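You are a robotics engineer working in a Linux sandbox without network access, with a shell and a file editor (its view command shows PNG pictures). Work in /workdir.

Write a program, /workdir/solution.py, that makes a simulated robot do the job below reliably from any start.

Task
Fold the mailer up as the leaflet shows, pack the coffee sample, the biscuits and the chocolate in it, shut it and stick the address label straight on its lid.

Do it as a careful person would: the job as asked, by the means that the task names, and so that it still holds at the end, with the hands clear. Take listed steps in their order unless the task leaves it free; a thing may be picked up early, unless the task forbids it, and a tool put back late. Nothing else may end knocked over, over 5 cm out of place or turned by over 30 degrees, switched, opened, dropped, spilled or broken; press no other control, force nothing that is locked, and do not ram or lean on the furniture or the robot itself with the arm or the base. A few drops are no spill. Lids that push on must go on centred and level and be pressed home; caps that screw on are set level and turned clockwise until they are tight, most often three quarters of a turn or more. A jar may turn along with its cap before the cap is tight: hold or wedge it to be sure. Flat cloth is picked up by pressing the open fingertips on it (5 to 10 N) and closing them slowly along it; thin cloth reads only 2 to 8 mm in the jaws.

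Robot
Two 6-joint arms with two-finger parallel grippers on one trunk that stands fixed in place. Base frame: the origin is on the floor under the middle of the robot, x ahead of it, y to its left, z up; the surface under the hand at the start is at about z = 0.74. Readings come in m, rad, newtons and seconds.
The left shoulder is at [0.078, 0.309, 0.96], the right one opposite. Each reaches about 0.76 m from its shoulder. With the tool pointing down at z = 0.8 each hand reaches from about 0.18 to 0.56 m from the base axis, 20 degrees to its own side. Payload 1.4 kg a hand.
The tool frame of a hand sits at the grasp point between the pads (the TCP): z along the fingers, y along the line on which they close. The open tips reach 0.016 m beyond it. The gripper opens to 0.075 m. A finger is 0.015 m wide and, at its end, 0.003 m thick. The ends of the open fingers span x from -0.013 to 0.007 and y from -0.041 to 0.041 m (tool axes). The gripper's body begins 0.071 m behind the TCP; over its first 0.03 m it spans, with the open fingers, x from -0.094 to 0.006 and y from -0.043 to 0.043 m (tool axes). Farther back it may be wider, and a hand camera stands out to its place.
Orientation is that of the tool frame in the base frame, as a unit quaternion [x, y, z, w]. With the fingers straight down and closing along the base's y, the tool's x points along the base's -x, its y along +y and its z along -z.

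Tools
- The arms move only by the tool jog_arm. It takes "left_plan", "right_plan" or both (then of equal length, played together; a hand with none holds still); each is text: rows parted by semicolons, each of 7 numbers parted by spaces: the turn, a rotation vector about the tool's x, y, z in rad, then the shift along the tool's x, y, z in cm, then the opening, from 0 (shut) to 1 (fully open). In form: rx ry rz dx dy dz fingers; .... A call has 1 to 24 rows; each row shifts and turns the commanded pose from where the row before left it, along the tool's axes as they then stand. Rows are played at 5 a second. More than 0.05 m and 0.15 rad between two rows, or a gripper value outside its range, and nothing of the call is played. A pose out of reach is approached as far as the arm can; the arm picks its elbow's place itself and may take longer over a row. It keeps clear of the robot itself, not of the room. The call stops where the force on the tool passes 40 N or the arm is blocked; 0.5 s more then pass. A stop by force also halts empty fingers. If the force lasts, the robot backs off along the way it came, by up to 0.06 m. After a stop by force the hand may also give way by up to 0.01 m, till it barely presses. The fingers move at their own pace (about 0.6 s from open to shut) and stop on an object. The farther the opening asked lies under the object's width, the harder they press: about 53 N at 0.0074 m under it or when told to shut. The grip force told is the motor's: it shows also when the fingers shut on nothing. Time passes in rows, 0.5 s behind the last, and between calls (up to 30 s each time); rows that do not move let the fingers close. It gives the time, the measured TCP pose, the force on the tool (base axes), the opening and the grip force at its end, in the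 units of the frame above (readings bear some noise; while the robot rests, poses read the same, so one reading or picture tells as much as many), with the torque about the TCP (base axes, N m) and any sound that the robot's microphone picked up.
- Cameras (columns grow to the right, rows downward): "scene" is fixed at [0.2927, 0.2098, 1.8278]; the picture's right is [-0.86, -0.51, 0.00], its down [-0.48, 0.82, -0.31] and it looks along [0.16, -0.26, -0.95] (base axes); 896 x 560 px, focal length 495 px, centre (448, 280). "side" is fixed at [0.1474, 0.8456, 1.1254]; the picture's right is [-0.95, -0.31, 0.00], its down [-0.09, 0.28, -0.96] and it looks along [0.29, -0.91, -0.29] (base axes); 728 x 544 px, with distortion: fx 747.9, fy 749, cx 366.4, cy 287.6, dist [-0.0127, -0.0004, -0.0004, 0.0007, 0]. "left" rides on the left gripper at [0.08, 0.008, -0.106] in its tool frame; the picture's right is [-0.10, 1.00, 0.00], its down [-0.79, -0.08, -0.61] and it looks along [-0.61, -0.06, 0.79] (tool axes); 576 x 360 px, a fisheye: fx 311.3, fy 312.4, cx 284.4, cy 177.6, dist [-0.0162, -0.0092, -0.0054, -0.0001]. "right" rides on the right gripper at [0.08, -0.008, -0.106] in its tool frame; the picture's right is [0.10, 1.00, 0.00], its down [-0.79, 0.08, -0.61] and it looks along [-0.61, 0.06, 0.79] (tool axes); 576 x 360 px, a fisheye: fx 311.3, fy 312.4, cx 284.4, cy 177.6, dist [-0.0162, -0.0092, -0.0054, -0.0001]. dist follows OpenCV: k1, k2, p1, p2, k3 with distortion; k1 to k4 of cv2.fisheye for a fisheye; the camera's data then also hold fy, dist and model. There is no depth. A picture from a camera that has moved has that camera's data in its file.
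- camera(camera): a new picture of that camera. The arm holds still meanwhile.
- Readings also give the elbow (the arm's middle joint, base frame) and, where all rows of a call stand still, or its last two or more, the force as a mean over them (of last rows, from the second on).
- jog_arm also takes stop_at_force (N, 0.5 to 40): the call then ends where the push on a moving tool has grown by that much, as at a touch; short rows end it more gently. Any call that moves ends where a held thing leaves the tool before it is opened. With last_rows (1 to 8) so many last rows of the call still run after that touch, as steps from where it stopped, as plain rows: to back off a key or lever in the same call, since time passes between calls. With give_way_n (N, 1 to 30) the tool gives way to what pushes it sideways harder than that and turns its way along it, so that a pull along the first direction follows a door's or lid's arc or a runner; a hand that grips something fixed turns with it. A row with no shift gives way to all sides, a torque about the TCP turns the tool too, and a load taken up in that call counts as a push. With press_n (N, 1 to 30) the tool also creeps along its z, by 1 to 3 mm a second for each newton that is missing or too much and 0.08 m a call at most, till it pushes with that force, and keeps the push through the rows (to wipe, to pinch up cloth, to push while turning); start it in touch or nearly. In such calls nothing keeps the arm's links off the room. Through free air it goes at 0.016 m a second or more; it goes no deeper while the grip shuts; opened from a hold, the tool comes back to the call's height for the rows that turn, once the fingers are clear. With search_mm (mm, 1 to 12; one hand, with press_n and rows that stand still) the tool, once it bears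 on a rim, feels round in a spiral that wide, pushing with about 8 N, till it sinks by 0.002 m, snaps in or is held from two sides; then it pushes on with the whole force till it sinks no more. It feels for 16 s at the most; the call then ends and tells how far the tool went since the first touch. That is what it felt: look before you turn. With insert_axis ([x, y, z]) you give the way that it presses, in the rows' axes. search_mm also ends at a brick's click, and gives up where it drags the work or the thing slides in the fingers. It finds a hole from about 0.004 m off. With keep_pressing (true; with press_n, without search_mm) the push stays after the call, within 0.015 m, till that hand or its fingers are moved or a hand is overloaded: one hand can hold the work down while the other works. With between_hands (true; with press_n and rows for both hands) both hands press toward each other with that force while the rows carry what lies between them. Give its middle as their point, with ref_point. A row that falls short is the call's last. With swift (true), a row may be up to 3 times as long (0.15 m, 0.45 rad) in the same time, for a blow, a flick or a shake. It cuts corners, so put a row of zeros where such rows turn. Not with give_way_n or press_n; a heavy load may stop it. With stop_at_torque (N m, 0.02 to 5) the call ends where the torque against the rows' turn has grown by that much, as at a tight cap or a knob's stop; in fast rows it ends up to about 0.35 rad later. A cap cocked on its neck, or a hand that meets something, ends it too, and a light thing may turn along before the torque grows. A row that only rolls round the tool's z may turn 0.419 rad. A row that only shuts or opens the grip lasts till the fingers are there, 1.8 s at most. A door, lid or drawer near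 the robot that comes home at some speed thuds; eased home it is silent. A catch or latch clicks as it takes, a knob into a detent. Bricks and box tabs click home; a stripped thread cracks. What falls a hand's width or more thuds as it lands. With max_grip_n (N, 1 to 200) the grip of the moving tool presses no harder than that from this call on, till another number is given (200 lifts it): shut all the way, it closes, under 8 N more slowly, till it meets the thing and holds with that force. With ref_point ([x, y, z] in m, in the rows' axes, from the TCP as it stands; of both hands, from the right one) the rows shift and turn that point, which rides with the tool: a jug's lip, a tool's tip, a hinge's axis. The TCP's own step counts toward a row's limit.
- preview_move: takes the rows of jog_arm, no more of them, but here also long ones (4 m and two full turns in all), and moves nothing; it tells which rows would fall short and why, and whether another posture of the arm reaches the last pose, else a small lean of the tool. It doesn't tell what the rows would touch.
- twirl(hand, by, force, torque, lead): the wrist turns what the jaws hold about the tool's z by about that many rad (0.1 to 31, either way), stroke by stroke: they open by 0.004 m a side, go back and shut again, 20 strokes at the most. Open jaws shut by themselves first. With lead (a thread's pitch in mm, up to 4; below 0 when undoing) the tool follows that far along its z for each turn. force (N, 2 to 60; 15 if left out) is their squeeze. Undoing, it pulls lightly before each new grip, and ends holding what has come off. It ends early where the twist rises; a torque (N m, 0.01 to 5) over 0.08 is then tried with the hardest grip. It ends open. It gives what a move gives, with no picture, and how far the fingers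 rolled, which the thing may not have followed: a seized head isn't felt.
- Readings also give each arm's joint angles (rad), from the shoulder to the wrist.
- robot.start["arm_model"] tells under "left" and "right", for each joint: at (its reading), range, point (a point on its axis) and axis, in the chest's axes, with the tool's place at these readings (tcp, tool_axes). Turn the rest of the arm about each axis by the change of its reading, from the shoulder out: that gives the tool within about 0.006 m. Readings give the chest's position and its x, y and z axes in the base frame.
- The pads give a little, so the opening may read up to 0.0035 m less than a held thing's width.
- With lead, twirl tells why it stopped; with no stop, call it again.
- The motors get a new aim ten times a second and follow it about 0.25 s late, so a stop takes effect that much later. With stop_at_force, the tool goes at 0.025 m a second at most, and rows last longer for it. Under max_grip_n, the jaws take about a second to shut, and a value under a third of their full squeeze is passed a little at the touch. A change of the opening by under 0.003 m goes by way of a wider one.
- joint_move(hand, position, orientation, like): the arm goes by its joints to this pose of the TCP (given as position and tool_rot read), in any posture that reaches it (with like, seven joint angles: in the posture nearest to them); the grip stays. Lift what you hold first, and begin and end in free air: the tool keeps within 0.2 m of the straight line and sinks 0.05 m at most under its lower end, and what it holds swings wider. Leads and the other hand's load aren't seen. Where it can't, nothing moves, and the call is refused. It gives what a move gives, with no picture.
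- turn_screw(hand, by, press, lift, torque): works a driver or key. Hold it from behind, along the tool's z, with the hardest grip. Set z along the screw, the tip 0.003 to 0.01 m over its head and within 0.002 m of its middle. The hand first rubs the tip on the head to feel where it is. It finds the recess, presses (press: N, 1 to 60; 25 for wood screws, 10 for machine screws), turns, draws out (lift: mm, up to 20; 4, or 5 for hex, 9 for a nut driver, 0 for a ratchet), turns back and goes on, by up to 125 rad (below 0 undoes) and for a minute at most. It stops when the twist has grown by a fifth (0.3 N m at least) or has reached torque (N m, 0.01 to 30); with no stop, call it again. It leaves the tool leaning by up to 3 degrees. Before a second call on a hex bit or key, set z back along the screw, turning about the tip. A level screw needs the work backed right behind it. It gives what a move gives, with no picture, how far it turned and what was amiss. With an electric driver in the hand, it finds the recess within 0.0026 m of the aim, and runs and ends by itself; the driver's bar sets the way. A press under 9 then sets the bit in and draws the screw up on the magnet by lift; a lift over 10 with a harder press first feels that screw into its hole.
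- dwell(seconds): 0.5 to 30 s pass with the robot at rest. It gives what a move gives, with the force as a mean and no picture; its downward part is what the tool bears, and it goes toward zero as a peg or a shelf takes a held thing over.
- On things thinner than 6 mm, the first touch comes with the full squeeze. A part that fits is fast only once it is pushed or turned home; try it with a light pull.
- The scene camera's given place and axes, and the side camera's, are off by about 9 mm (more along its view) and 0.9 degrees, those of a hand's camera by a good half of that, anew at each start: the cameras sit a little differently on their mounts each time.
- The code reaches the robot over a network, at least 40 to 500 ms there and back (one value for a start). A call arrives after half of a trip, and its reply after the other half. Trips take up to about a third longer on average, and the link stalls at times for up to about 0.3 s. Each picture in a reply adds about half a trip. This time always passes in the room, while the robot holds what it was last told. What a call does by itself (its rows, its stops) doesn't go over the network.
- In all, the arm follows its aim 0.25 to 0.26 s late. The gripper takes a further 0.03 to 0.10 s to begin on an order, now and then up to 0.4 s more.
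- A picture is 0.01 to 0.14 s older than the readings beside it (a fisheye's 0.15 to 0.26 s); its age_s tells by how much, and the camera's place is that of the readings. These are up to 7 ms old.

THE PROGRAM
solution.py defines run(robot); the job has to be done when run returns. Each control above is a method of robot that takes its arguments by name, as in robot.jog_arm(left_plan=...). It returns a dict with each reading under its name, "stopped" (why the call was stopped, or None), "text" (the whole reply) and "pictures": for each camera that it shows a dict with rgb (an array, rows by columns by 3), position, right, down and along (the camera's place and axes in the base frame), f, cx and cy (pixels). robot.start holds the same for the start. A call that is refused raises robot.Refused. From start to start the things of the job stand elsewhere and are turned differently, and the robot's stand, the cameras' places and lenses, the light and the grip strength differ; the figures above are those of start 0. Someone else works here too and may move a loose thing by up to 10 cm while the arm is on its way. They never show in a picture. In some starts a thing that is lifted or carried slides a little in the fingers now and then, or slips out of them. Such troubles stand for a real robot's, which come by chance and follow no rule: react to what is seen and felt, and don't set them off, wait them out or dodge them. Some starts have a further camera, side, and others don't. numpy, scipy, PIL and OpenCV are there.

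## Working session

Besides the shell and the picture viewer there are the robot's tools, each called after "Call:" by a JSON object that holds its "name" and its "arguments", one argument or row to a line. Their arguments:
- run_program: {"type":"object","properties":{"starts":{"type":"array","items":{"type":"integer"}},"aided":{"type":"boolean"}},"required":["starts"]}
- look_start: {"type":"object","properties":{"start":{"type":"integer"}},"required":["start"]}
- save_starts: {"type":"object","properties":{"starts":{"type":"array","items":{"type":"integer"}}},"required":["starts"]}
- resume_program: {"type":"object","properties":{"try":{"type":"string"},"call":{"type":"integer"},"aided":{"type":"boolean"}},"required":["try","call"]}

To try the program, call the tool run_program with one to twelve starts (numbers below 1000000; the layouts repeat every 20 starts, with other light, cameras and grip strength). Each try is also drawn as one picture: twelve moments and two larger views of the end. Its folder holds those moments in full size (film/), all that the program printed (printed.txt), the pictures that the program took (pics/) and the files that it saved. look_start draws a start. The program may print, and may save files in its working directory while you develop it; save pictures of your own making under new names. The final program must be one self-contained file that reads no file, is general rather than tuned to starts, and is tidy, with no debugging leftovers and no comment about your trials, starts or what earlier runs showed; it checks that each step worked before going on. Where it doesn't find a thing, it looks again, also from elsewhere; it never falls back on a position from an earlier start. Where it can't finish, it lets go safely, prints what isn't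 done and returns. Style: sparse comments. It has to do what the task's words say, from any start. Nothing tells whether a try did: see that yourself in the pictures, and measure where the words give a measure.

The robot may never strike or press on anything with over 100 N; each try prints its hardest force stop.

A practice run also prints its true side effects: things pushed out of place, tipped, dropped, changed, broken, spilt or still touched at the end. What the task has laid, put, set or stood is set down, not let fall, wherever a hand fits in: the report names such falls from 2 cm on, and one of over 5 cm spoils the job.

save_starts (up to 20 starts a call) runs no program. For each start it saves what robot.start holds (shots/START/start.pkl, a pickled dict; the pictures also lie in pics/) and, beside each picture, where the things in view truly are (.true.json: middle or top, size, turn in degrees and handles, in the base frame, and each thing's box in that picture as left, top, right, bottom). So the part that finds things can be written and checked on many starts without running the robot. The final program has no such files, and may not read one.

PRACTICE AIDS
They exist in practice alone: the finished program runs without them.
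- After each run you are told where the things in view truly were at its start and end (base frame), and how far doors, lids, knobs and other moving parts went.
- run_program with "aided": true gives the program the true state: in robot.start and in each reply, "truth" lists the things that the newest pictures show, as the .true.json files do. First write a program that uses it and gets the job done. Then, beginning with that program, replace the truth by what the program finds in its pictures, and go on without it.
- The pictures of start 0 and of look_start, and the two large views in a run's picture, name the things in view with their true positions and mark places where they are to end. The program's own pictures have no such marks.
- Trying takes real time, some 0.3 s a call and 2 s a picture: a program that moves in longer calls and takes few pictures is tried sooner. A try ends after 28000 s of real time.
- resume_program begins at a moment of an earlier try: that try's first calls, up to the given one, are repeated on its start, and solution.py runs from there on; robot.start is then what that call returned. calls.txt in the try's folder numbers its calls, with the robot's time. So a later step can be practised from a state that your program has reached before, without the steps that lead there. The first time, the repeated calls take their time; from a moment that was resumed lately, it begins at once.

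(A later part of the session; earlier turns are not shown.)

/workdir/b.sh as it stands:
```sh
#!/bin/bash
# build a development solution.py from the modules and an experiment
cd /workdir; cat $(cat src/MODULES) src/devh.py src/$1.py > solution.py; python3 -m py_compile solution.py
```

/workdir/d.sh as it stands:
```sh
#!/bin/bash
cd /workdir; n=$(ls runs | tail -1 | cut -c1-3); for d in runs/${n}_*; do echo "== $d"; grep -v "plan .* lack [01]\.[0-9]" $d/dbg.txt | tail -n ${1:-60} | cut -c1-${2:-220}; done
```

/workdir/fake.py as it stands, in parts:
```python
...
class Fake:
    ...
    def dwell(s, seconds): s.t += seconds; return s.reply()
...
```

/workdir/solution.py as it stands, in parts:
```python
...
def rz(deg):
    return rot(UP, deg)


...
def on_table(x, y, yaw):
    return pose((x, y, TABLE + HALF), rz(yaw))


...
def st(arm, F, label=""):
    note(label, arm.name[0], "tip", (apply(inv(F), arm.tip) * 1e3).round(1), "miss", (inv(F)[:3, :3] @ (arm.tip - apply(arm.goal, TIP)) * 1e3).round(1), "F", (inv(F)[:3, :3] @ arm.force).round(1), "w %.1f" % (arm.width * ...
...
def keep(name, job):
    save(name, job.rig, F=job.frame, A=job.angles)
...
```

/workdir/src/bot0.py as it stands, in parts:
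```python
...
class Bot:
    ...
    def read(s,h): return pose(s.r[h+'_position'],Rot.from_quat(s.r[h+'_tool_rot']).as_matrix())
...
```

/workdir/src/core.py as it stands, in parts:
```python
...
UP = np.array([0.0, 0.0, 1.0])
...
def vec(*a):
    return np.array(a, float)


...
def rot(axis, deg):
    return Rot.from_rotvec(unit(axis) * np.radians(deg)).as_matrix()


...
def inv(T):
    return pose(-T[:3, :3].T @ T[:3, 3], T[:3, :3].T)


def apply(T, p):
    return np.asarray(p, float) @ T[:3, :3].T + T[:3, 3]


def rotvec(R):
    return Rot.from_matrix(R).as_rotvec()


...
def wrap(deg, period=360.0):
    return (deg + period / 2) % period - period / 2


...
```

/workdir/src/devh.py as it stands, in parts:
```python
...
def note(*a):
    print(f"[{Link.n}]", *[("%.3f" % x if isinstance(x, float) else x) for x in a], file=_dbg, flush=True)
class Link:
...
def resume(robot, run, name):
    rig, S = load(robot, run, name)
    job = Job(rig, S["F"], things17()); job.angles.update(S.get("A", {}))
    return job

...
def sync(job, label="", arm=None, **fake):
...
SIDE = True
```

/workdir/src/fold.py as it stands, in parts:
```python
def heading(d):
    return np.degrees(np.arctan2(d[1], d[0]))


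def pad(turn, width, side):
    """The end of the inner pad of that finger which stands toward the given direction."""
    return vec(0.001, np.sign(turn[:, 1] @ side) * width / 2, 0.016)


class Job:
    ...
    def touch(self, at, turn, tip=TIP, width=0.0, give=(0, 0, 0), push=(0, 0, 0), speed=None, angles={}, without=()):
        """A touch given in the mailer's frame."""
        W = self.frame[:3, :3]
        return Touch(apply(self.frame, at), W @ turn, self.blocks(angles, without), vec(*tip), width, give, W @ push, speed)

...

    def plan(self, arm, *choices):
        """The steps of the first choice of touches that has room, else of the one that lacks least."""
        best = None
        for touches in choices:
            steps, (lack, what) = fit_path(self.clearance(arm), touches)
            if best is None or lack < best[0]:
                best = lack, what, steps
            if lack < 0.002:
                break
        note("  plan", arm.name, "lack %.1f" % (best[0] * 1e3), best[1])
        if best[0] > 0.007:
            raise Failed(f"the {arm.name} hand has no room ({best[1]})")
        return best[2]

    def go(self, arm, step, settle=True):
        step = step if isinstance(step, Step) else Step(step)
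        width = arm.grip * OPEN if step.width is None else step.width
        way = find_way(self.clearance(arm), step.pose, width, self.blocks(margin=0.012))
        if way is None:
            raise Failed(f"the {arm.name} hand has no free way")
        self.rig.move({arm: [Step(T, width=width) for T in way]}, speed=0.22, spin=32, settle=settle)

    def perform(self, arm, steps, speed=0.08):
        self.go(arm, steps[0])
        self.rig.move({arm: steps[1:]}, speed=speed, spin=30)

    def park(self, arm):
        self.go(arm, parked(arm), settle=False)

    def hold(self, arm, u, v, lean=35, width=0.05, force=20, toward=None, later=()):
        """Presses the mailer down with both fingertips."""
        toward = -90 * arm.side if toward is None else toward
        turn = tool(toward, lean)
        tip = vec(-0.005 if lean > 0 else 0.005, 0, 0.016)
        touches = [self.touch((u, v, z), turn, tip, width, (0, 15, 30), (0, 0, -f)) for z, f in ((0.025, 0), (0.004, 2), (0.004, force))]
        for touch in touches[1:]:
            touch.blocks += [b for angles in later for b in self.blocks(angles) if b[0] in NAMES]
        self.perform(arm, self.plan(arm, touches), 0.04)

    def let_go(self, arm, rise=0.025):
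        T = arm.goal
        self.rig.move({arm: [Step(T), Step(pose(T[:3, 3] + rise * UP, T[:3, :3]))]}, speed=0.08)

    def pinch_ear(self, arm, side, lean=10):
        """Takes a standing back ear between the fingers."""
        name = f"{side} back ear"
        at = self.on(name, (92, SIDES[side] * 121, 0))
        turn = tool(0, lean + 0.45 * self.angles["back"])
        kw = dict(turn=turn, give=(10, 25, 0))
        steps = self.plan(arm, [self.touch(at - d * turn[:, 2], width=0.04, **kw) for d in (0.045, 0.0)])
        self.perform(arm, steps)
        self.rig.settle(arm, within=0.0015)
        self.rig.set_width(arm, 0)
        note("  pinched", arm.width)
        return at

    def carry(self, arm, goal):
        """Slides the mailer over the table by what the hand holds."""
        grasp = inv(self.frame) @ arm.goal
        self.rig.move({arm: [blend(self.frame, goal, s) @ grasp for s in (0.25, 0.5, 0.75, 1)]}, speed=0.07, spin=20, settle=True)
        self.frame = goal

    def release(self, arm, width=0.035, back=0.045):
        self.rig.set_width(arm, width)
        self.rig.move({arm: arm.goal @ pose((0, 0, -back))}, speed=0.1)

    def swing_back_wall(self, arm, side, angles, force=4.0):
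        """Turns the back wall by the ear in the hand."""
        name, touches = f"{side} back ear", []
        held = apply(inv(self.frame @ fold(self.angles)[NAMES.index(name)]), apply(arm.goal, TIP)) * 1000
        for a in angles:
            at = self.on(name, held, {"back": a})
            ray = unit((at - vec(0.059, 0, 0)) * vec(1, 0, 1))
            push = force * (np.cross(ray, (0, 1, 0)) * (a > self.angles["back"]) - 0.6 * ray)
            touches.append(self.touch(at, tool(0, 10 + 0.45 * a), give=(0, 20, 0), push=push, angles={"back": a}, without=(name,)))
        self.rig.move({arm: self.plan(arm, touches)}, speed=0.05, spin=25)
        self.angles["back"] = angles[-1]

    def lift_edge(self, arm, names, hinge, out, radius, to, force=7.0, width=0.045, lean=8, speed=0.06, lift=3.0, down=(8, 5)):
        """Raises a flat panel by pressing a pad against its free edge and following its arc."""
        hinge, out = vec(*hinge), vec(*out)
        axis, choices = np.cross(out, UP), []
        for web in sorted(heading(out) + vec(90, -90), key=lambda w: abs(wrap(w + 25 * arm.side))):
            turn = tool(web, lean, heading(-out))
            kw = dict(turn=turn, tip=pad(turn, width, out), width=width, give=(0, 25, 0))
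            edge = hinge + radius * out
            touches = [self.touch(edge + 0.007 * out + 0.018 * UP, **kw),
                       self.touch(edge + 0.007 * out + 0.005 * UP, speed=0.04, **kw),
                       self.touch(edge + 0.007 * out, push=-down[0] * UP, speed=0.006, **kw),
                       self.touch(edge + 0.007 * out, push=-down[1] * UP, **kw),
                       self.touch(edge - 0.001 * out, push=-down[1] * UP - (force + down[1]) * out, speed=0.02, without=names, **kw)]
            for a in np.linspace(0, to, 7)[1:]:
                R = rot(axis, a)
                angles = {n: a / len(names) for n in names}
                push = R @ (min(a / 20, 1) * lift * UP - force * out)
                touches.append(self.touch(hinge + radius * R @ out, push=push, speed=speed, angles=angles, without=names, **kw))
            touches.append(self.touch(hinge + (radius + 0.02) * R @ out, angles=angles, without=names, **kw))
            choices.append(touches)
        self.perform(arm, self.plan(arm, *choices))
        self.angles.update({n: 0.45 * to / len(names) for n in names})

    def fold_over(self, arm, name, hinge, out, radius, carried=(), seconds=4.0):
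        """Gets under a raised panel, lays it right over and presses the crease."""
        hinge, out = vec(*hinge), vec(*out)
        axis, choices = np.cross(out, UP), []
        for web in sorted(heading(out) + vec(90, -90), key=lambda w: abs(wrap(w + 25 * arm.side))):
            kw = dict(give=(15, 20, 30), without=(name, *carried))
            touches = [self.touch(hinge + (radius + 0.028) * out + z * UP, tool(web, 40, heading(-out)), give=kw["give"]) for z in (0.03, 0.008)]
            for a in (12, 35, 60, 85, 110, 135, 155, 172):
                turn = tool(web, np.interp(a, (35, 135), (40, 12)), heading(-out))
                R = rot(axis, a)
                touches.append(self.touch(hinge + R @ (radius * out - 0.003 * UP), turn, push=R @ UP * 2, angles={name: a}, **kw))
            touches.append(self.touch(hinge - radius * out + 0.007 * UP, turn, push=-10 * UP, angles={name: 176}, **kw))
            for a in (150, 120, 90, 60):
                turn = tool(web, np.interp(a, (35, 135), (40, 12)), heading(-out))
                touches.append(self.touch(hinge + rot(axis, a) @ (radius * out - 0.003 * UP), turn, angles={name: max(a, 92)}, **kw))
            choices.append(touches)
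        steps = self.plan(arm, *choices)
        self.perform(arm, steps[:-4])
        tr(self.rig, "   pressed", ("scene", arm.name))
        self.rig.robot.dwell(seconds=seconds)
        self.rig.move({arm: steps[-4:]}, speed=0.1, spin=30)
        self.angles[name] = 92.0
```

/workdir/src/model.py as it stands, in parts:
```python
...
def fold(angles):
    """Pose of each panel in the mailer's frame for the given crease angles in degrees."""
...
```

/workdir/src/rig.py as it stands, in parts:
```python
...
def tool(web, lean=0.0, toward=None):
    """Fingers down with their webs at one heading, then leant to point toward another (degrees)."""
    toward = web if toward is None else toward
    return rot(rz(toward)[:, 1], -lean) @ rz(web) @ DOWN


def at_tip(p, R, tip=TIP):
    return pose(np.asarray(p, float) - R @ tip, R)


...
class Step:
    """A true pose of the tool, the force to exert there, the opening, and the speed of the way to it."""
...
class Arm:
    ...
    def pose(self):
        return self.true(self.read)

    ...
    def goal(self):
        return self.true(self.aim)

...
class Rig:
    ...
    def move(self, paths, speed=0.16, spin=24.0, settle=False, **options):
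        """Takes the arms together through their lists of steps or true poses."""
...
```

Call:
{"name": "resume_program", "arguments": {
  "try": "007_start17",
  "call": 28,
  "aided": true
}}

```text
start 17: the program ran to its end; ended at 192 s after 91 calls; force stops 0; side effects: none; picture: runs/028_start17/film.png
truly, at the start (base frame, m): mailer middle [0.341, -0.033, 0.741], turned -101.0 degrees; coffee sample middle [0.593, 0.288, 0.756], turned 88.0 degrees; mailer inside top [0.345, -0.034, 0.743], turned -101.0 degrees; biscuits middle [0.499, 0.302, 0.756], turned 79.0 degrees; chocolate middle [0.407, 0.305, 0.756], turned 87.0 degrees; address label middle [0.436, -0.362, 0.815], turned -101.0 degrees; mailer right outer wall middle [0.317, -0.16, 0.741], turned to -0.0 degrees (shut 90.0, open 0.0); mailer right wall top middle [0.309, -0.198, 0.741], turned to 0.0 degrees (shut 90.0, open 0.0); mailer right front ear middle [0.228, -0.13, 0.741], turned to -0.0 degrees (shut 90.0, open 0.0); mailer right back ear middle [0.41, -0.165, 0.741], turned to 0.0 degrees (shut 90.0, open 0.0); mailer front wall middle [0.249, -0.015, 0.741], turned to 0.0 degrees (shut 90.0, open 0.0); mailer back wall middle [0.434, -0.051, 0.741], turned to -0.0 degrees (shut 90.0, open 0.0); mailer right inner wall middle [0.302, -0.235, 0.741], turned to 0.0 degrees (shut 90.0, open 0.0); mailer right lid wing middle [0.504, -0.176, 0.741], turned to 0.0 degrees (shut 90.0, open 0.0); mailer left outer wall middle [0.366, 0.093, 0.741], turned to -0.0 degrees (shut 90.0, open 0.0); mailer lid middle [0.525, -0.069, 0.741], turned to -0.0 degrees (shut 90.0, open 0.0)
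truly, at the end (base frame, m): mailer middle [0.342, -0.032, 0.741], turned -101.0 degrees; coffee sample middle [0.593, 0.288, 0.756], turned 88.0 degrees; mailer inside top [0.346, -0.033, 0.743], turned -101.0 degrees; biscuits middle [0.499, 0.302, 0.756], turned 79.0 degrees; chocolate middle [0.407, 0.305, 0.756], turned 87.0 degrees; address label middle [0.436, -0.362, 0.815], turned -101.0 degrees; mailer left back ear middle [0.456, 0.064, 0.741], turned to -0.0 degrees (shut 90.0, open 0.0); mailer left outer wall middle [0.367, 0.094, 0.742], turned to 0.0 degrees (shut 90.0, open 0.0); mailer left lid wing middle [0.547, 0.038, 0.742], turned to 0.0 degrees (shut 90.0, open 0.0); mailer left wall top middle [0.375, 0.132, 0.742], turned to -0.0 degrees (shut 90.0, open 0.0); mailer back wall middle [0.435, -0.051, 0.741], turned to 0.0 degrees (shut 90.0, open 0.0); mailer left inner wall middle [0.382, 0.17, 0.742], turned to -0.0 degrees (shut 90.0, open 0.0); mailer lid middle [0.526, -0.069, 0.742], turned to 0.0 degrees (shut 90.0, open 0.0); mailer left front ear middle [0.273, 0.1, 0.742], turned to -0.0 degrees (shut 90.0, open 0.0); mailer front wall middle [0.25, -0.014, 0.742], turned to 0.0 degrees (shut 90.0, open 0.0); mailer tuck flap middle [0.614, -0.086, 0.742], turned to 0.0 degrees (shut 90.0, open 0.0)
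truly, parts that move: mailer right outer wall turns from 90 (shut) to 0 (open) degrees: -0 at the start, -0 to -0 on the way, 0 at the end; mailer right wall top turns from 90 (shut) to 0 (open) degrees: 0 at the start, 0 to 0 on the way, -0 at the end; mailer right front ear turns from 90 (shut) to 0 (open) degrees: -0 at the start, -0 to -0 on the way, 0 at the end; mailer right back ear turns from 90 (shut) to 0 (open) degrees: 0 at the start, 0 to 0 on the way, 0 at the end; mailer front wall turns from 90 (shut) to 0 (open) degrees: 0 at the start, 0 to 0 on the way, 0 at the end; mailer back wall turns from 90 (shut) to 0 (open) degrees: -0 at the start, -0 to -0 on the way, 0 at the end; mailer right inner wall turns from 90 (shut) to 0 (open) degrees: 0 at the start, 0 to 0 on the way, -0 at the end; mailer right lid wing turns from 90 (shut) to 0 (open) degrees: 0 at the start, 0 to 0 on the way, 0 at the end
```

```bash
cd /workdir; ./d.sh 60 200
```

```text
== runs/028_start17
[41] 0 ear 0.0 tilt [ 0.3  0.3 -0.3] l tip [-90.5 129.3   7.5] miss [-1.5  0.6 -0.5] F [0.2 0.7 2. ] w 45.0
[43] 1 ear 0.0 tilt [ 0.5 -0.  -0.4] l tip [-89.5 130.3   3. ] miss [-0.5  1.6  0. ] F [ 1.8  0.1 11.4] w 45.0
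[45] 2 ear 0.0 tilt [ 0.4 -0.  -0.5] l tip [-89.8 129.4   3.6] miss [-0.8  0.7  0.5] F [ 1.8 -1.8  7.7] w 45.0
[47] 3 ear -0.0 tilt [-1.2  0.8  0.6] l tip [-88.9 116.    4.9] miss [ 0.1 -4.7  1.8] F [ 0.  10.2  4. ] w 45.7
[49] 4 ear 7.0 tilt [-0.8  0.4  0.5] l tip [-88.4 117.2  11.1] miss [ 0.6 -4.3  3.4] F [ 3.5  3.1 -2.4] w 45.3
[51] 5 ear -0.0 tilt [-5.  -0.6 -0. ] l tip [-81.7  95.9  18.7] miss [  7.3 -25.    6.2] F [ 3.4 -0.6 -2. ] w 45.1
[53] 6 ear 0.0 tilt [-6.3 -0.4  0.1] l tip [-78.9  90.   26.6] miss [ 10.1 -29.9   9.5] F [ 3.   0.5 -2.9] w 45.1
[65] -0.090 0.160 0 0.000 [-90.6 162.1  -1.3] [ 0.  -0.6 10.5]
[72] -0.090 0.160 8 0.045 [-91.8 210.8  -1.2] [ 0.5  0.8 10.8]
[78] -0.090 0.160 0 0.045 [-92.  210.   -1.2] [-2.   1.1 10.7]
[85] -0.090 0.160 -8 0.045 [-90.7 209.   -0.9] [ 1.   0.6 11.4]
[92] 0.000 0.260 0 0.000 [ -3.2 259.6  -0.8] [-0.1  0.7 10.6]
[99] 0.090 0.160 0 0.000 [ 89.4 160.1   0.1] [ 2.2 -0.2 10.7]
[104] -0.140 0.000 0 0.000 [-140.6    2.2    0.5] [ 1.4 -0.4  5. ]
[111] -0.090 0.120 0 0.000 [-90.  119.2   2.1] [0.7 1.2 6.7]
[118] 0.090 0.120 0 0.000 [ 89.1 119.1   2.9] [1.  1.2 8.9]
```

```bash
cd /workdir; python3 - <<'E'
s=open('src/fold.py').read()
a=s.index("    def lift_edge"); b=s.index("    def fold_over")
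s=s[:a]+'''    def lift_edge(self, arm, name, hinge, out, radius, to, lift=3.0, flat=True):
        """Raises a panel by pressing a pad against its free edge and following its arc."""
        hinge, out = vec(*hinge), vec(*out)
        axis, edge, choices = np.cross(out, UP), hinge + radius * out, []
        lean, force, width = (8, 7, 0.045) if flat else (18, 3, 0.045)
        for web in sorted(heading(out) + vec(90, -90), key=lambda w: abs(wrap(w + 25 * arm.side))):
            turn = tool(web, lean, heading(-out))
            kw = dict(turn=turn, tip=pad(turn, width, out), width=width, give=(0, 25, 0))
            touches = [self.touch(edge + 0.007 * out + z * UP, speed=0.04, **kw) for z in (0.025, 0.005)]
            kw.update(without=(name,))
            for gap, down, inward, speed in ((6, 5, 0, 0.006), (6, 2, 0, 0.01), (-3, 2, 3, 0.006), (-3, 9, 3, 0.01), (-1, 5, force + 2, 0.002))[:5 if flat else 3]:
                touches.append(self.touch(edge + gap / 1000 * out, push=-down * UP - inward * out, speed=speed, **kw))
            for a in np.linspace(0, to, 6)[1:]:
                R = rot(axis, a)
                push = R @ (min(a / 20, 1) * lift * UP - force * out)
                touches.append(self.touch(hinge + radius * R @ out, push=push, speed=0.06, angles={name: a}, **kw))
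            touches.append(self.touch(hinge + radius * R @ out + 0.02 * out, angles={name: 0.5 * a}, **kw))
            choices.append(touches)
        self.perform(arm, self.plan(arm, *choices))
        self.angles[name] = 0.5 * to - 4

'''+s[b:]
open('src/fold.py','w').write(s)
E
cat > src/x2.py <<'E'
def main(robot):
    job=resume(robot,'007_start17','cal'); rig=job.rig
    L,R=rig.left,rig.right
    global SIDE; SIDE=False
    for s,arm,other,u,nm in ((-1,R,L,0.09,'back'),(-1,R,L,-0.09,'front'),(1,L,R,0.09,'back'),(1,L,R,-0.09,'front')):
        name=arm.name+f' {nm} ear'
        try:
            job.hold(other,u*0.9,-s*0.04,30)
            job.lift_edge(arm,name,(u,s*0.09,0),(0,s,0),0.054,45)
            sync(job,f'lifted {name}',arm,**{name:10})
            job.lift_edge(arm,name,(u,s*0.09,0),(0,s,0),0.054,75,flat=False)
            sync(job,f'again',arm,**{name:10})
        except Failed as e: note(e)
        job.let_go(other); job.park(arm)
E
./b.sh x2; python3 fake.py 2>&1 | tail -1
```

```text
robot time 124 s, cpu 7 s
```

Call:
{"name": "resume_program", "arguments": {
  "try": "007_start17",
  "call": 28,
  "aided": true
}}

```text
start 17: the program ran to its end; ended at 248 s after 92 calls; force stops 0; side effects: none; picture: runs/029_start17/film.png
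truly, at the start (base frame, m): mailer middle [0.341, -0.033, 0.741], turned -101.0 degrees; coffee sample middle [0.593, 0.288, 0.756], turned 88.0 degrees; mailer inside top [0.345, -0.034, 0.743], turned -101.0 degrees; biscuits middle [0.499, 0.302, 0.756], turned 79.0 degrees; chocolate middle [0.407, 0.305, 0.756], turned 87.0 degrees; address label middle [0.436, -0.362, 0.815], turned -101.0 degrees; mailer right outer wall middle [0.317, -0.16, 0.741], turned to -0.0 degrees (shut 90.0, open 0.0); mailer right wall top middle [0.309, -0.198, 0.741], turned to 0.0 degrees (shut 90.0, open 0.0); mailer right front ear middle [0.228, -0.13, 0.741], turned to -0.0 degrees (shut 90.0, open 0.0); mailer right back ear middle [0.41, -0.165, 0.741], turned to 0.0 degrees (shut 90.0, open 0.0); mailer front wall middle [0.249, -0.015, 0.741], turned to 0.0 degrees (shut 90.0, open 0.0); mailer back wall middle [0.434, -0.051, 0.741], turned to -0.0 degrees (shut 90.0, open 0.0); mailer right inner wall middle [0.302, -0.235, 0.741], turned to 0.0 degrees (shut 90.0, open 0.0); mailer right lid wing middle [0.504, -0.176, 0.741], turned to 0.0 degrees (shut 90.0, open 0.0); mailer left outer wall middle [0.366, 0.093, 0.741], turned to -0.0 degrees (shut 90.0, open 0.0); mailer lid middle [0.525, -0.069, 0.741], turned to -0.0 degrees (shut 90.0, open 0.0)
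truly, at the end (base frame, m): mailer middle [0.343, -0.033, 0.742], turned -101.0 degrees; coffee sample middle [0.593, 0.288, 0.756], turned 88.0 degrees; mailer inside top [0.347, -0.033, 0.743], turned -101.0 degrees; biscuits middle [0.499, 0.302, 0.756], turned 79.0 degrees; chocolate middle [0.407, 0.305, 0.756], turned 87.0 degrees; address label middle [0.436, -0.362, 0.815], turned -101.0 degrees; mailer front wall middle [0.25, -0.014, 0.742], turned to 0.0 degrees (shut 90.0, open 0.0); mailer right front ear middle [0.23, -0.123, 0.758], turned to 37.9 degrees (shut 90.0, open 0.0); mailer right outer wall middle [0.318, -0.159, 0.742], turned to 0.0 degrees (shut 90.0, open 0.0); mailer left front ear middle [0.274, 0.1, 0.742], turned to 0.5 degrees (shut 90.0, open 0.0); mailer right wall top middle [0.31, -0.197, 0.742], turned to -0.0 degrees (shut 90.0, open 0.0); mailer back wall middle [0.436, -0.051, 0.742], turned to -0.0 degrees (shut 90.0, open 0.0); mailer left outer wall middle [0.368, 0.094, 0.742], turned to 0.0 degrees (shut 90.0, open 0.0); mailer right back ear middle [0.413, -0.16, 0.757], turned to 36.4 degrees (shut 90.0, open 0.0); mailer right inner wall middle [0.303, -0.235, 0.742], turned to -0.0 degrees (shut 90.0, open 0.0); mailer left wall top middle [0.375, 0.132, 0.742], turned to 0.0 degrees (shut 90.0, open 0.0)
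truly, parts that move: mailer right outer wall turns from 90 (shut) to 0 (open) degrees: -0 at the start, -0 to -0 on the way, 0 at the end; mailer right wall top turns from 90 (shut) to 0 (open) degrees: 0 at the start, 0 to 0 on the way, -0 at the end; mailer right front ear turns from 90 (shut) to 0 (open) degrees: -0 at the start, -0 to 46.2 on the way, 37.9 at the end; mailer right back ear turns from 90 (shut) to 0 (open) degrees: 0 at the start, 0 to 64.8 on the way, 36.4 at the end; mailer front wall turns from 90 (shut) to 0 (open) degrees: 0 at the start, 0 to 0 on the way, 0 at the end; mailer back wall turns from 90 (shut) to 0 (open) degrees: -0 at the start, -0 to -0 on the way, -0 at the end; mailer right inner wall turns from 90 (shut) to 0 (open) degrees: 0 at the start, 0 to 0 on the way, -0 at the end; mailer right lid wing turns from 90 (shut) to 0 (open) degrees: 0 at the start, 0 to 0.1 on the way, 0.1 at the end
```

```bash
cd /workdir; ./d.sh 60 200
```

```text
== runs/029_start17
[43] lifted right back ear [0.341, -0.033, 0.742] -11.000 0 Rbackear=13
[49] again [0.341, -0.033, 0.742] -11.000 0 Rbackear=36
[62] lifted right front ear [0.342, -0.033, 0.742] -11.000 0 Rfrontear=5
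[71] again [0.342, -0.033, 0.742] -11.000 0 Rfrontear=38
[85] lifted left back ear [0.342, -0.033, 0.742] -11.000 0 Lbackear=11 Rbackear=36
[94] again [0.342, -0.033, 0.742] -11.000 0 Lbackear=36 Rbackear=36
[111] lifted left front ear [0.342, -0.033, 0.742] -11.000 0 Lbackear=36 Rfrontear=38
[118] again [0.342, -0.033, 0.742] -11.000 0 Rbackear=36 Rfrontear=38
```

```bash
cd /workdir; cat > src/x2.py <<'E'
def main(robot):
    job=resume(robot,'007_start17','cal'); rig=job.rig
    L,R=rig.left,rig.right
    for s,arm,other,u,nm in ((1,L,R,-0.09,'front'),(1,L,R,0.09,'back')):
        name=arm.name+f' {nm} ear'
        job.hold(other,u*0.9,-s*0.04,30)
        out=vec(0,s,0); turn=tool(0,8,-90*s); tip=pad(turn,0.045,out); hinge=vec(u,s*.09,0); edge=hinge+.054*out; W=job.frame[:3,:3]
        S=lambda p,f,sp: Step(job.frame@at_tip(p,turn,tip),W@f,0.045,sp)
        job.go(arm,S(edge+.007*out+.02*UP,0*UP,None)); rig.move({arm:S(edge+.007*out+.005*UP,0*UP,.04)})
        def show(l):
            if FAKE: return
            rig.robot.camera(camera=arm.name); a=Link.truth.get('mailer '+name,{}).get('now')
            p=apply(inv(job.frame)@arm.pose,tip)*1e3
            note(l,'pad',p.round(1),'ear',a,'off %.1f'%(p[2]-54*np.sin(np.radians(a))),'F',(W.T@arm.force).round(1),'w %.1f'%(arm.width*1e3),'tilt',np.degrees(rotvec(arm.pose[:3,:3]@arm.goal[:3,:3].T)).round(1))
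        for g,down,inward,sp in ((6,5,0,.006),(6,2,0,.01),(-3,2,3,.006),(-3,9,3,.01),(-3,9,6,.01),(-1,5,9,.002),(-1,2,7,.002),(0,0,7,.002)):
            rig.move({arm:S(edge+g/1000*out,-down*UP-inward*out,sp)}); show((g,down,inward))
        for a in (3,6,9,12,15,18):
            Rr=rot(np.cross(out,UP),a)
            rig.move({arm:S(hinge+.054*Rr@out,Rr@(a/20*2*UP-7*out),.02)}); show(a)
        rig.move({arm:S(edge+.01*out+.04*UP,0*UP,.04)})
        job.let_go(other)
E
./b.sh x2; python3 fake.py 2>&1 | tail -1
```

```text
robot time 56 s, cpu 2 s
```

Call:
{"name": "resume_program", "arguments": {
  "try": "007_start17",
  "call": 28,
  "aided": true
}}

```text
start 17: the program ran to its end; ended at 157 s after 84 calls; force stops 0; side effects: none; picture: runs/030_start17/film.png
truly, at the start (base frame, m): mailer middle [0.341, -0.033, 0.741], turned -101.0 degrees; coffee sample middle [0.593, 0.288, 0.756], turned 88.0 degrees; mailer inside top [0.345, -0.034, 0.743], turned -101.0 degrees; biscuits middle [0.499, 0.302, 0.756], turned 79.0 degrees; chocolate middle [0.407, 0.305, 0.756], turned 87.0 degrees; address label middle [0.436, -0.362, 0.815], turned -101.0 degrees; mailer right outer wall middle [0.317, -0.16, 0.741], turned to -0.0 degrees (shut 90.0, open 0.0); mailer right wall top middle [0.309, -0.198, 0.741], turned to 0.0 degrees (shut 90.0, open 0.0); mailer right front ear middle [0.228, -0.13, 0.741], turned to -0.0 degrees (shut 90.0, open 0.0); mailer right back ear middle [0.41, -0.165, 0.741], turned to 0.0 degrees (shut 90.0, open 0.0); mailer front wall middle [0.249, -0.015, 0.741], turned to 0.0 degrees (shut 90.0, open 0.0); mailer back wall middle [0.434, -0.051, 0.741], turned to -0.0 degrees (shut 90.0,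 open 0.0); mailer right inner wall middle [0.302, -0.235, 0.741], turned to 0.0 degrees (shut 90.0, open 0.0); mailer right lid wing middle [0.504, -0.176, 0.741], turned to 0.0 degrees (shut 90.0, open 0.0); mailer left outer wall middle [0.366, 0.093, 0.741], turned to -0.0 degrees (shut 90.0, open 0.0); mailer lid middle [0.525, -0.069, 0.741], turned to -0.0 degrees (shut 90.0, open 0.0)
truly, at the end (base frame, m): mailer middle [0.342, -0.032, 0.742], turned -101.0 degrees; coffee sample middle [0.593, 0.288, 0.756], turned 88.0 degrees; mailer inside top [0.346, -0.033, 0.743], turned -101.0 degrees; biscuits middle [0.499, 0.302, 0.756], turned 79.0 degrees; chocolate middle [0.407, 0.305, 0.756], turned 87.0 degrees; address label middle [0.436, -0.362, 0.815], turned -101.0 degrees; mailer left back ear middle [0.456, 0.064, 0.742], turned to 0.0 degrees (shut 90.0, open 0.0); mailer back wall middle [0.435, -0.051, 0.742], turned to -0.0 degrees (shut 90.0, open 0.0); mailer right back ear middle [0.411, -0.165, 0.742], turned to 0.1 degrees (shut 90.0, open 0.0); mailer left outer wall middle [0.367, 0.094, 0.742], turned to 0.0 degrees (shut 90.0, open 0.0); mailer left wall top middle [0.375, 0.132, 0.742], turned to -0.0 degrees (shut 90.0, open 0.0); mailer left lid wing middle [0.547, 0.038, 0.742], turned to 0.0 degrees (shut 90.0, open 0.0); mailer lid middle [0.526, -0.069, 0.742], turned to 0.0 degrees (shut 90.0, open 0.0); mailer left inner wall middle [0.382, 0.17, 0.742], turned to -0.0 degrees (shut 90.0, open 0.0); mailer right lid wing middle [0.505, -0.175, 0.742], turned to 0.1 degrees (shut 90.0, open 0.0); mailer right outer wall middle [0.317, -0.159, 0.742], turned to 0.0 degrees (shut 90.0, open 0.0)
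truly, parts that move: mailer right outer wall turns from 90 (shut) to 0 (open) degrees: -0 at the start, -0 to -0 on the way, 0 at the end; mailer right wall top turns from 90 (shut) to 0 (open) degrees: 0 at the start, 0 to 0 on the way, -0 at the end; mailer right front ear turns from 90 (shut) to 0 (open) degrees: -0 at the start, -0 to -0 on the way, 0 at the end; mailer right back ear turns from 90 (shut) to 0 (open) degrees: 0 at the start, 0 to 0.1 on the way, 0.1 at the end; mailer front wall turns from 90 (shut) to 0 (open) degrees: 0 at the start, 0 to 0 on the way, 0 at the end; mailer back wall turns from 90 (shut) to 0 (open) degrees: -0 at the start, -0 to -0 on the way, -0 at the end; mailer right inner wall turns from 90 (shut) to 0 (open) degrees: 0 at the start, 0 to 0 on the way, -0 at the end; mailer right lid wing turns from 90 (shut) to 0 (open) degrees: 0 at the start, 0 to 0.1 on the way, 0.1 at the end
```

```bash
cd /workdir; ./d.sh 60 200
```

```text
== runs/030_start17
[42] (6, 5, 0) pad [-92.6 153.1  -0.7] ear 0.000 off -0.7 F [0.3 1.2 7. ] w 44.8 tilt [ 0.6  0.  -0. ]
[44] (6, 2, 0) pad [-92.7 152.8  -0.7] ear 0.000 off -0.7 F [-0.4  1.7  7.5] w 44.7 tilt [0.7 0.  0.1]
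[46] (-3, 2, 3) pad [-91.1 140.7  -0.4] ear 0.000 off -0.4 F [-3.9  3.8  2.7] w 45.3 tilt [0.4 0.2 0.1]
[48] (-3, 9, 3) pad [-91.1 141.   -0.7] ear -0.000 off -0.7 F [-3.4  3.7 10.7] w 45.1 tilt [0.6 0.1 0.1]
[50] (-3, 9, 6) pad [-91.2 140.3  -0.5] ear -0.000 off -0.5 F [-3.4  5.4  9.8] w 45.2 tilt [0.5 0.4 0.1]
[52] (-1, 5, 9) pad [-91.4 139.8  -0.2] ear 0.000 off -0.2 F [3.7 4.7 5.9] w 45.3 tilt [0.3 0.4 0.2]
[54] (-1, 2, 7) pad [-91.2 140.3  -0.2] ear 0.000 off -0.2 F [2.8 2.1 2.3] w 45.4 tilt [0.1 0.2 0.2]
[56] (0, 0, 7) pad [-91.  140.   -0.2] ear 0.000 off -0.2 F [2.9 3.1 0. ] w 45.4 tilt [-0.3  0.1  0.1]
[58] 3 pad [-90.9 139.9   2.8] ear 3.200 off -0.2 F [-0.1  3.5 -1.9] w 45.4 tilt [-0.4  0.   0.1]
[60] 6 pad [-90.9 139.5   5.7] ear 6.800 off -0.6 F [ 1.7  4.1 -3.9] w 45.4 tilt [-0.3  0.4  0.2]
[62] 9 pad [-90.9 139.    9.1] ear 9.700 off -0.0 F [ 1.   5.6 -2.4] w 45.4 tilt [-0.4  0.4  0.1]
[64] 12 pad [-90.9 138.5  11.6] ear 12.600 off -0.2 F [-0.4  5.1 -2.3] w 45.6 tilt [-0.4  0.3 -0. ]
[66] 15 pad [-90.6 138.   14.3] ear 15.500 off -0.1 F [ 0.2  5.8 -1.6] w 45.4 tilt [-0.4  0.1 -0.1]
[68] 18 pad [-91.1 137.   17.9] ear 20.300 off -0.9 F [-4.   5.8 -1.6] w 45.4 tilt [-0.4  0.3  0.1]
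[84] (6, 5, 0) pad [ 89.5 151.7   0.2] ear 0.300 off -0.1 F [-2.6  2.5  8.1] w 44.8 tilt [ 0.6 -0.1  0. ]
[86] (6, 2, 0) pad [ 89.7 151.3   0.4] ear 0.300 off 0.1 F [-7.8  2.7  4.2] w 44.8 tilt [ 0.6  0.1 -0. ]
[88] (-3, 2, 3) pad [ 88.7 140.5   0.9] ear 0.200 off 0.7 F [-2.4  3.2  3.1] w 45.4 tilt [0.6 0.  0.2]
[90] (-3, 9, 3) pad [ 88.6 141.    0.4] ear 0.200 off 0.2 F [-5.5  3.5  9.2] w 45.0 tilt [ 1.  -0.1  0.1]
[92] (-3, 9, 6) pad [ 88.1 139.9   0.2] ear 0.200 off -0.0 F [-7.6  7.5 11.3] w 45.4 tilt [0.8 0.2 0.1]
[94] (-1, 5, 9) pad [ 88.3 139.2   1. ] ear 0.200 off 0.8 F [1.8 5.9 5.2] w 45.5 tilt [ 0.7  0.1 -0. ]
[96] (-1, 2, 7) pad [ 88.5 139.9   1. ] ear 0.200 off 0.8 F [2.4 3.1 3.4] w 45.5 tilt [ 0.7  0.1 -0.1]
[98] (0, 0, 7) pad [ 88.8 139.5   1.2] ear 0.300 off 1.0 F [ 4.8  3.9 -0.3] w 45.5 tilt [ 0.2  0.  -0.2]
[100] 3 pad [ 89.1 139.3   1.7] ear 0.700 off 1.0 F [-4.3  5.5 -2.4] w 45.5 tilt [ 0.1  0.  -0.3]
[102] 6 pad [ 89.4 139.3   3.9] ear 2.400 off 1.6 F [ 1.1  4.  -2.4] w 45.3 tilt [ 0.1  0.  -0.3]
[104] 9 pad [ 89.2 138.8   6.5] ear 5.300 off 1.6 F [ 2.5  4.2 -2.2] w 45.4 tilt [-0.   0.  -0.4]
[106] 12 pad [ 88.9 138.4   9.7] ear 8.700 off 1.6 F [ 3.   5.6 -0.9] w 45.4 tilt [-0.   0.1 -0. ]
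[108] 15 pad [ 89.2 138.2  10.6] ear 9.900 off 1.3 F [ 0.5  6.5 -2. ] w 45.4 tilt [-0.   0.1 -0. ]
[110] 18 pad [ 89.  137.8  13.5] ear 12.800 off 1.6 F [-1.2  5.7 -2.3] w 45.4 tilt [-0.  -0.   0.1]
```

```bash
cd /workdir; python3 - <<'E'
s=open('src/fold.py').read()
s=s.replace("(-1, 5, force + 2, 0.002))[:5 if flat else 3]","(-1, 5, force + 1, 0.003), (0, 0, force, 0.001))[:6 if flat else 3]")
s=s.replace("push=push, speed=0.06, angles={name: a}","push=push, speed=0.015 if flat else 0.04, angles={name: a}")
open('src/fold.py','w').write(s)
E
cat > src/x2.py <<'E'
def main(robot):
    job=resume(robot,'007_start17','cal'); rig=job.rig
    L,R=rig.left,rig.right
    global SIDE; SIDE=False
    for s,arm,other,u,nm in ((-1,R,L,0.09,'back'),(-1,R,L,-0.09,'front'),(1,L,R,0.09,'back'),(1,L,R,-0.09,'front')):
        name=arm.name+f' {nm} ear'
        try:
            job.hold(other,u*0.9,-s*0.04,30)
            job.lift_edge(arm,name,(u,s*0.09,0),(0,s,0),0.054,60)
            sync(job,f'lifted {name}',arm,**{name:10})
        except Failed as e: note(e)
        job.let_go(other); job.park(arm)
E
./b.sh x2; python3 fake.py 2>&1 | tail -1
```

```text
robot time 110 s, cpu 9 s
```

Call:
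{"name": "resume_program", "arguments": {
  "try": "007_start17",
  "call": 28,
  "aided": true
}}

```text
start 17: the program ran to its end; ended at 225 s after 72 calls; force stops 0; side effects: none; picture: runs/031_start17/film.png
truly, at the start (base frame, m): mailer middle [0.341, -0.033, 0.741], turned -101.0 degrees; coffee sample middle [0.593, 0.288, 0.756], turned 88.0 degrees; mailer inside top [0.345, -0.034, 0.743], turned -101.0 degrees; biscuits middle [0.499, 0.302, 0.756], turned 79.0 degrees; chocolate middle [0.407, 0.305, 0.756], turned 87.0 degrees; address label middle [0.436, -0.362, 0.815], turned -101.0 degrees; mailer right outer wall middle [0.317, -0.16, 0.741], turned to -0.0 degrees (shut 90.0, open 0.0); mailer right wall top middle [0.309, -0.198, 0.741], turned to 0.0 degrees (shut 90.0, open 0.0); mailer right front ear middle [0.228, -0.13, 0.741], turned to -0.0 degrees (shut 90.0, open 0.0); mailer right back ear middle [0.41, -0.165, 0.741], turned to 0.0 degrees (shut 90.0, open 0.0); mailer front wall middle [0.249, -0.015, 0.741], turned to 0.0 degrees (shut 90.0, open 0.0); mailer back wall middle [0.434, -0.051, 0.741], turned to -0.0 degrees (shut 90.0, open 0.0); mailer right inner wall middle [0.302, -0.235, 0.741], turned to 0.0 degrees (shut 90.0, open 0.0); mailer right lid wing middle [0.504, -0.176, 0.741], turned to 0.0 degrees (shut 90.0, open 0.0); mailer left outer wall middle [0.366, 0.093, 0.741], turned to -0.0 degrees (shut 90.0, open 0.0); mailer lid middle [0.525, -0.069, 0.741], turned to -0.0 degrees (shut 90.0, open 0.0)
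truly, at the end (base frame, m): mailer middle [0.342, -0.033, 0.742], turned -101.0 degrees; coffee sample middle [0.593, 0.288, 0.756], turned 88.0 degrees; mailer inside top [0.346, -0.034, 0.743], turned -101.0 degrees; biscuits middle [0.499, 0.302, 0.756], turned 79.0 degrees; chocolate middle [0.407, 0.305, 0.756], turned 87.0 degrees; address label middle [0.436, -0.362, 0.815], turned -101.0 degrees; mailer front wall middle [0.25, -0.015, 0.742], turned to -0.0 degrees (shut 90.0, open 0.0); mailer right front ear middle [0.229, -0.129, 0.747], turned to 11.6 degrees (shut 90.0, open 0.0); mailer right outer wall middle [0.317, -0.159, 0.742], turned to 0.0 degrees (shut 90.0, open 0.0); mailer left front ear middle [0.273, 0.099, 0.742], turned to 0.1 degrees (shut 90.0, open 0.0); mailer right wall top middle [0.31, -0.198, 0.742], turned to -0.0 degrees (shut 90.0, open 0.0); mailer back wall middle [0.435, -0.051, 0.742], turned to -0.0 degrees (shut 90.0, open 0.0); mailer left outer wall middle [0.367, 0.094, 0.742], turned to 0.0 degrees (shut 90.0, open 0.0); mailer right back ear middle [0.412, -0.163, 0.753], turned to 24.9 degrees (shut 90.0, open 0.0); mailer right inner wall middle [0.303, -0.235, 0.742], turned to -0.0 degrees (shut 90.0, open 0.0); mailer left wall top middle [0.375, 0.132, 0.742], turned to 0.0 degrees (shut 90.0, open 0.0)
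truly, parts that move: mailer right outer wall turns from 90 (shut) to 0 (open) degrees: -0 at the start, -0 to -0 on the way, 0 at the end; mailer right wall top turns from 90 (shut) to 0 (open) degrees: 0 at the start, 0 to 0 on the way, -0 at the end; mailer right front ear turns from 90 (shut) to 0 (open) degrees: -0 at the start, -0 to 11.6 on the way, 11.6 at the end; mailer right back ear turns from 90 (shut) to 0 (open) degrees: 0 at the start, 0 to 56.2 on the way, 24.9 at the end; mailer front wall turns from 90 (shut) to 0 (open) degrees: 0 at the start, 0 to 0 on the way, -0 at the end; mailer back wall turns from 90 (shut) to 0 (open) degrees: -0 at the start, -0 to -0 on the way, -0 at the end; mailer right inner wall turns from 90 (shut) to 0 (open) degrees: 0 at the start, 0 to 0 on the way, -0 at the end; mailer right lid wing turns from 90 (shut) to 0 (open) degrees: 0 at the start, 0 to 0.2 on the way, 0.2 at the end
```

```bash
cd /workdir; ./d.sh 60 200
```

```text
== runs/031_start17
[45] lifted right back ear [0.341, -0.033, 0.742] -11.000 0 Rbackear=25
[62] lifted right front ear [0.342, -0.033, 0.742] -11.000 0 Rfrontear=12
[80] lifted left back ear [0.342, -0.034, 0.742] -11.000 0 Lbackear=24 Rbackear=25
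[98] lifted left front ear [0.342, -0.034, 0.742] -11.000 0 Rbackear=25 Rfrontear=12
```

```bash
cd /workdir; sed -i 's/^    global SIDE; SIDE=False/    global SIDE,VERBOSE; SIDE=False; VERBOSE=True/' src/x2.py; ./b.sh x2; python3 fake.py 2>&1 | awk '/plan/{print; print "   " t; t=""} /key/{match($0,/tilt \[[^]]*\]/); t=substr($0,RSTART+5,RLENGTH-5) t}' | tr -s ' ' | cut -c1-330
```

```text
 plan left lack 0.1 floor
 [0. 0. 0.][0. 7.5 0. ][0. 7.5 0. ]
 plan right lack 0.0 
 [0. 0. 0.][0. 0. 0.][0. 0. 0.][0. 0. 0.][0. 0. 0.][0. 0. 0.][0. 0. 0.][0. 0. 0.][0. 0. 0.][0. 0. 0.][0. 0. 0.][0. 0. 0.][0. 0. 0.][0. 0. 0.]
 plan left lack 0.1 floor
 [0. 0. 0.][0. 7.5 0. ][0. 7.5 0. ]
 plan right lack 0.0 
 [0. 6.25 0. ][ 0. 12.5 0. ][ 0. 18.75 0. ][ 0. 18.75 0. ][ 0. 18.75 0. ][ 0. 18.75 0. ][ 0. 18.75 0. ][ 0. 18.75 0. ][ 0. 12.5 0. ][0. 6.25 0. ][0. 0. 0.][0. 0. 0.][0. 0. 0.][0. 0. 0.]
 plan right lack 0.1 floor
 [0. 0. 0.][0. 7.5 0. ][0. 7.5 0. ]
 plan left lack 0.0 
 [0. 0. 0.][0. 0. 0.][0. 0. 0.][0. 0. 0.][0. 0. 0.][0. 0. 0.][0. 0. 0.][0. 0. 0.][0. 0. 0.][0. 0. 0.][0. 0. 0.][0. 0. 0.][0. 0. 0.][0. 0. 0.]
 plan right lack 0.1 floor
 [0. 0. 0.][0. 7.5 0. ][0. 7.5 0. ]
 plan left lack 0.0 
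 [0. 6.25 0. ][0. 6.25 0. ][0. 6.25 0. ][0. 6.25 0. ][0. 6.25 0. ][0. 6.25 0. ][0. 6.25 0. ][0. 6.25 0. ][0. 0. 0.][0. 0. 0.][0. 0. 0.][0. 0. 0.][0. 0. 0.][0. 0. 0.]
```

```bash
cd /workdir; python3 - <<'E'
s=open('src/fold.py').read()
a=s.index("    def lift_edge"); b=s.index("    def fold_over")
s=s[:a]+'''    def lift_edge(self, arm, name, hinge, out, radius, to, lift=3.0, flat=True):
        """Raises a panel by pressing a corner of one pad against its free edge and following its arc."""
        hinge, out = vec(*hinge), vec(*out)
        axis, edge = np.cross(out, UP), hinge + radius * out
        lean, force, width = (8, 7, 0.045) if flat else (18, 3, 0.045)

        def touches(web, tilt):
            turn = tool(web, lean, heading(-out)) @ rot((0, 1, 0), tilt)
            turn = rz(4 * np.sign(tilt * turn[:, 0] @ np.cross(out, UP))) @ turn
            kw = dict(turn=turn, tip=pad(turn, width, out) - vec(0.0055 * np.sign(tilt), 0, 0), width=width)
            path = [self.touch(edge + 0.007 * out + z * UP, speed=0.04, **kw) for z in (0.025, 0.005)]
            kw.update(without=(name,))
            for gap, down, inward, speed in ((6, 5, 0, 0.006), (6, 2, 0, 0.01), (-3, 2, 3, 0.006), (-3, 9, 3, 0.01),
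                                             (-1, 5, force + 1, 0.003), (0, 0, force, 0.001))[:6 if flat else 3]:
                path.append(self.touch(edge + gap / 1000 * out, push=-down * UP - inward * out, speed=speed, **kw))
            for a in np.linspace(0, to, 6)[1:]:
                R = rot(axis, a)
                push = R @ (min(a / 20, 1) * lift * UP - force * out)
                path.append(self.touch(hinge + radius * R @ out, push=push, speed=0.015 if flat else 0.04, angles={name: a}, **kw))
            return path + [self.touch(hinge + radius * R @ out + 0.02 * out, angles={name: 0.5 * to}, **kw)]

        self.perform(arm, self.plan(arm, (touches(web, tilt) for tilt in (-4, -14, 6, -24, 16) for web in self.webs(arm, out))))
        self.angles[name] = 0.5 * to - 4

    def webs(self, arm, out):
        """The two headings of the webs for closing along a direction, the easier first."""
        natural = heading(self.frame[:3, :3].T @ (self.frame[:3, 3] - arm.chain.point[0]))
        return sorted(heading(out) + vec(90, -90), key=lambda web: abs(wrap(web - natural)))

    def fold_over(self, arm, name, hinge, out, radius, edge, carried=(), seconds=0.5, moment=0.15, lean=40):
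        """Gets under a raised panel, lays it right over and presses the crease."""
        hinge, out = vec(*hinge), vec(*out)
        axis, start = np.cross(out, UP), self.angles[name]

        def touches(web):
            def along(a, push=0, shown=None):
                R, turn = rot(axis, a), tool(web, np.interp(a, (35, 135), (lean, 12)), heading(-out))
                at = hinge + R @ (radius * out - 0.004 * UP)
                return self.touch(at, turn, push=R @ UP * push, angles={name: shown or a}, give=(15, 20, 30), without=(name, *carried))

            turn = tool(web, lean, heading(-out))
            path = [self.touch(hinge + r * out + z * UP, turn, give=(15, 20, 30), without=(name,) * (r < edge))
                    for r, z in ((edge + 0.012, 0.03), (edge + 0.01, 0.005), (radius + 0.006, 0.005))]
            path += [along(a, moment / radius) for a in (max(start, 20), 45, 65, 85, 110, 135, 155, 170)]
            path.append(replace(along(172), push=vec(0, 0, -8 - moment / radius)))
            return path + [along(a, 0, max(a, 95)) for a in (150, 120, 90, 70)]

        steps = self.plan(arm, map(touches, self.webs(arm, out)))
        self.perform(arm, steps[:-4])
        self.rig.robot.dwell(seconds=seconds)
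        self.rig.move({arm: steps[-4:]}, speed=0.1, spin=30)
        self.angles[name] = 95.0
'''
s=s.replace("def plan(self, arm, *choices):","def plan(self, arm, choices):")
s=s.replace("self.perform(arm, self.plan(arm, touches), 0.04)","self.perform(arm, self.plan(arm, [touches]), 0.04)")
s=s.replace("steps = self.plan(arm, [self.touch(at - d * turn[:, 2], width=0.04, **kw) for d in (0.045, 0.0)])","steps = self.plan(arm, [[self.touch(at - d * turn[:, 2], width=0.04, **kw) for d in (0.045, 0.0)]])")
s=s.replace("self.rig.move({arm: self.plan(arm, touches)}, speed=0.05","self.rig.move({arm: self.plan(arm, [touches])}, speed=0.05")
open('src/fold.py','w').write(s)
E
cat > src/x2.py <<'E'
def main(robot):
    job=resume(robot,'007_start17','cal'); rig=job.rig
    L,R=rig.left,rig.right
    for s,arm,other in ((-1,R,L),(1,L,R)):
        name=arm.name+' back ear'
        job.hold(other,0.092,-s*0.04,30)
        job.lift_edge(arm,name,(0.09,s*0.09,0),(0,s,0),0.054,55)
        sync(job,'lifted',**{name:20})
        job.fold_over(arm,name,(0.09,s*0.09,0),(0,s,0),0.04,0.054)
        job.let_go(other); job.park(other)
        sync(job,'folded',**{name:95})
        if s<0:
            job.pinch_ear(arm,arm.name)
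            job.carry(arm,on_table(0.33,-0.04,0))
            job.release(arm)
            sync(job,'carried',arm)
    keep('ears',job)
    job.hold(R,-0.01,-0.015,25,toward=60,later=[{'back':60},{'back':95}])
    job.pinch_ear(L,'left')
    sync(job,'pinched',L)
    job.swing_back_wall(L,'left',[15,30,45,60,75,90,96])
    sync(job,'swung',L); st(L,job.frame)
    job.let_go(R); job.park(R)
    job.swing_back_wall(L,'left',[85,70,55],0)
    job.carry(L,on_table(0.385,-0.04,0))
    job.release(L)
    sync(job,'carried',L,back=50)
    job.park(L)
    keep('back',job)
E
./b.sh x2; python3 fake.py 2>&1 | grep -v "lack 0"; python3 - <<'E'
import sys; sys.path.insert(0,'/workdir'); import os; os.chdir('/workdir/tmp')
exec(open('/workdir/solution.py').read())
for out in (vec(0,1,0),vec(0,-1,0),vec(-1,0,0)):
  for web in heading(out)+vec(90,-90):
    for tilt in (-4,6):
      turn = tool(web, 8, heading(-out)) @ rot((0, 1, 0), tilt)
      turn = rz(4 * np.sign(tilt * turn[:, 0] @ np.cross(out, UP))) @ turn
      d=turn@vec(-np.sign(tilt),0,0); print(round(d@out,2),round(d[2],2),end=' | ')
E
```

```text
  pinched 0.000
  plan right lack 1.3 floor
  pinched 0.000
 l tip [24.8 87.3 29.6] miss [-0. -0. -0.] F [0. 0. 0.] w 0.0
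robot time 117 s, cpu 18 s
-0.08 -0.07 | -0.08 -0.1 | -0.08 -0.07 | -0.08 -0.1 | -0.08 -0.07 | -0.08 -0.1 | -0.08 -0.07 | -0.08 -0.1 | -0.08 -0.07 | -0.08 -0.1 | -0.08 -0.07 | -0.08 -0.1 | 
```

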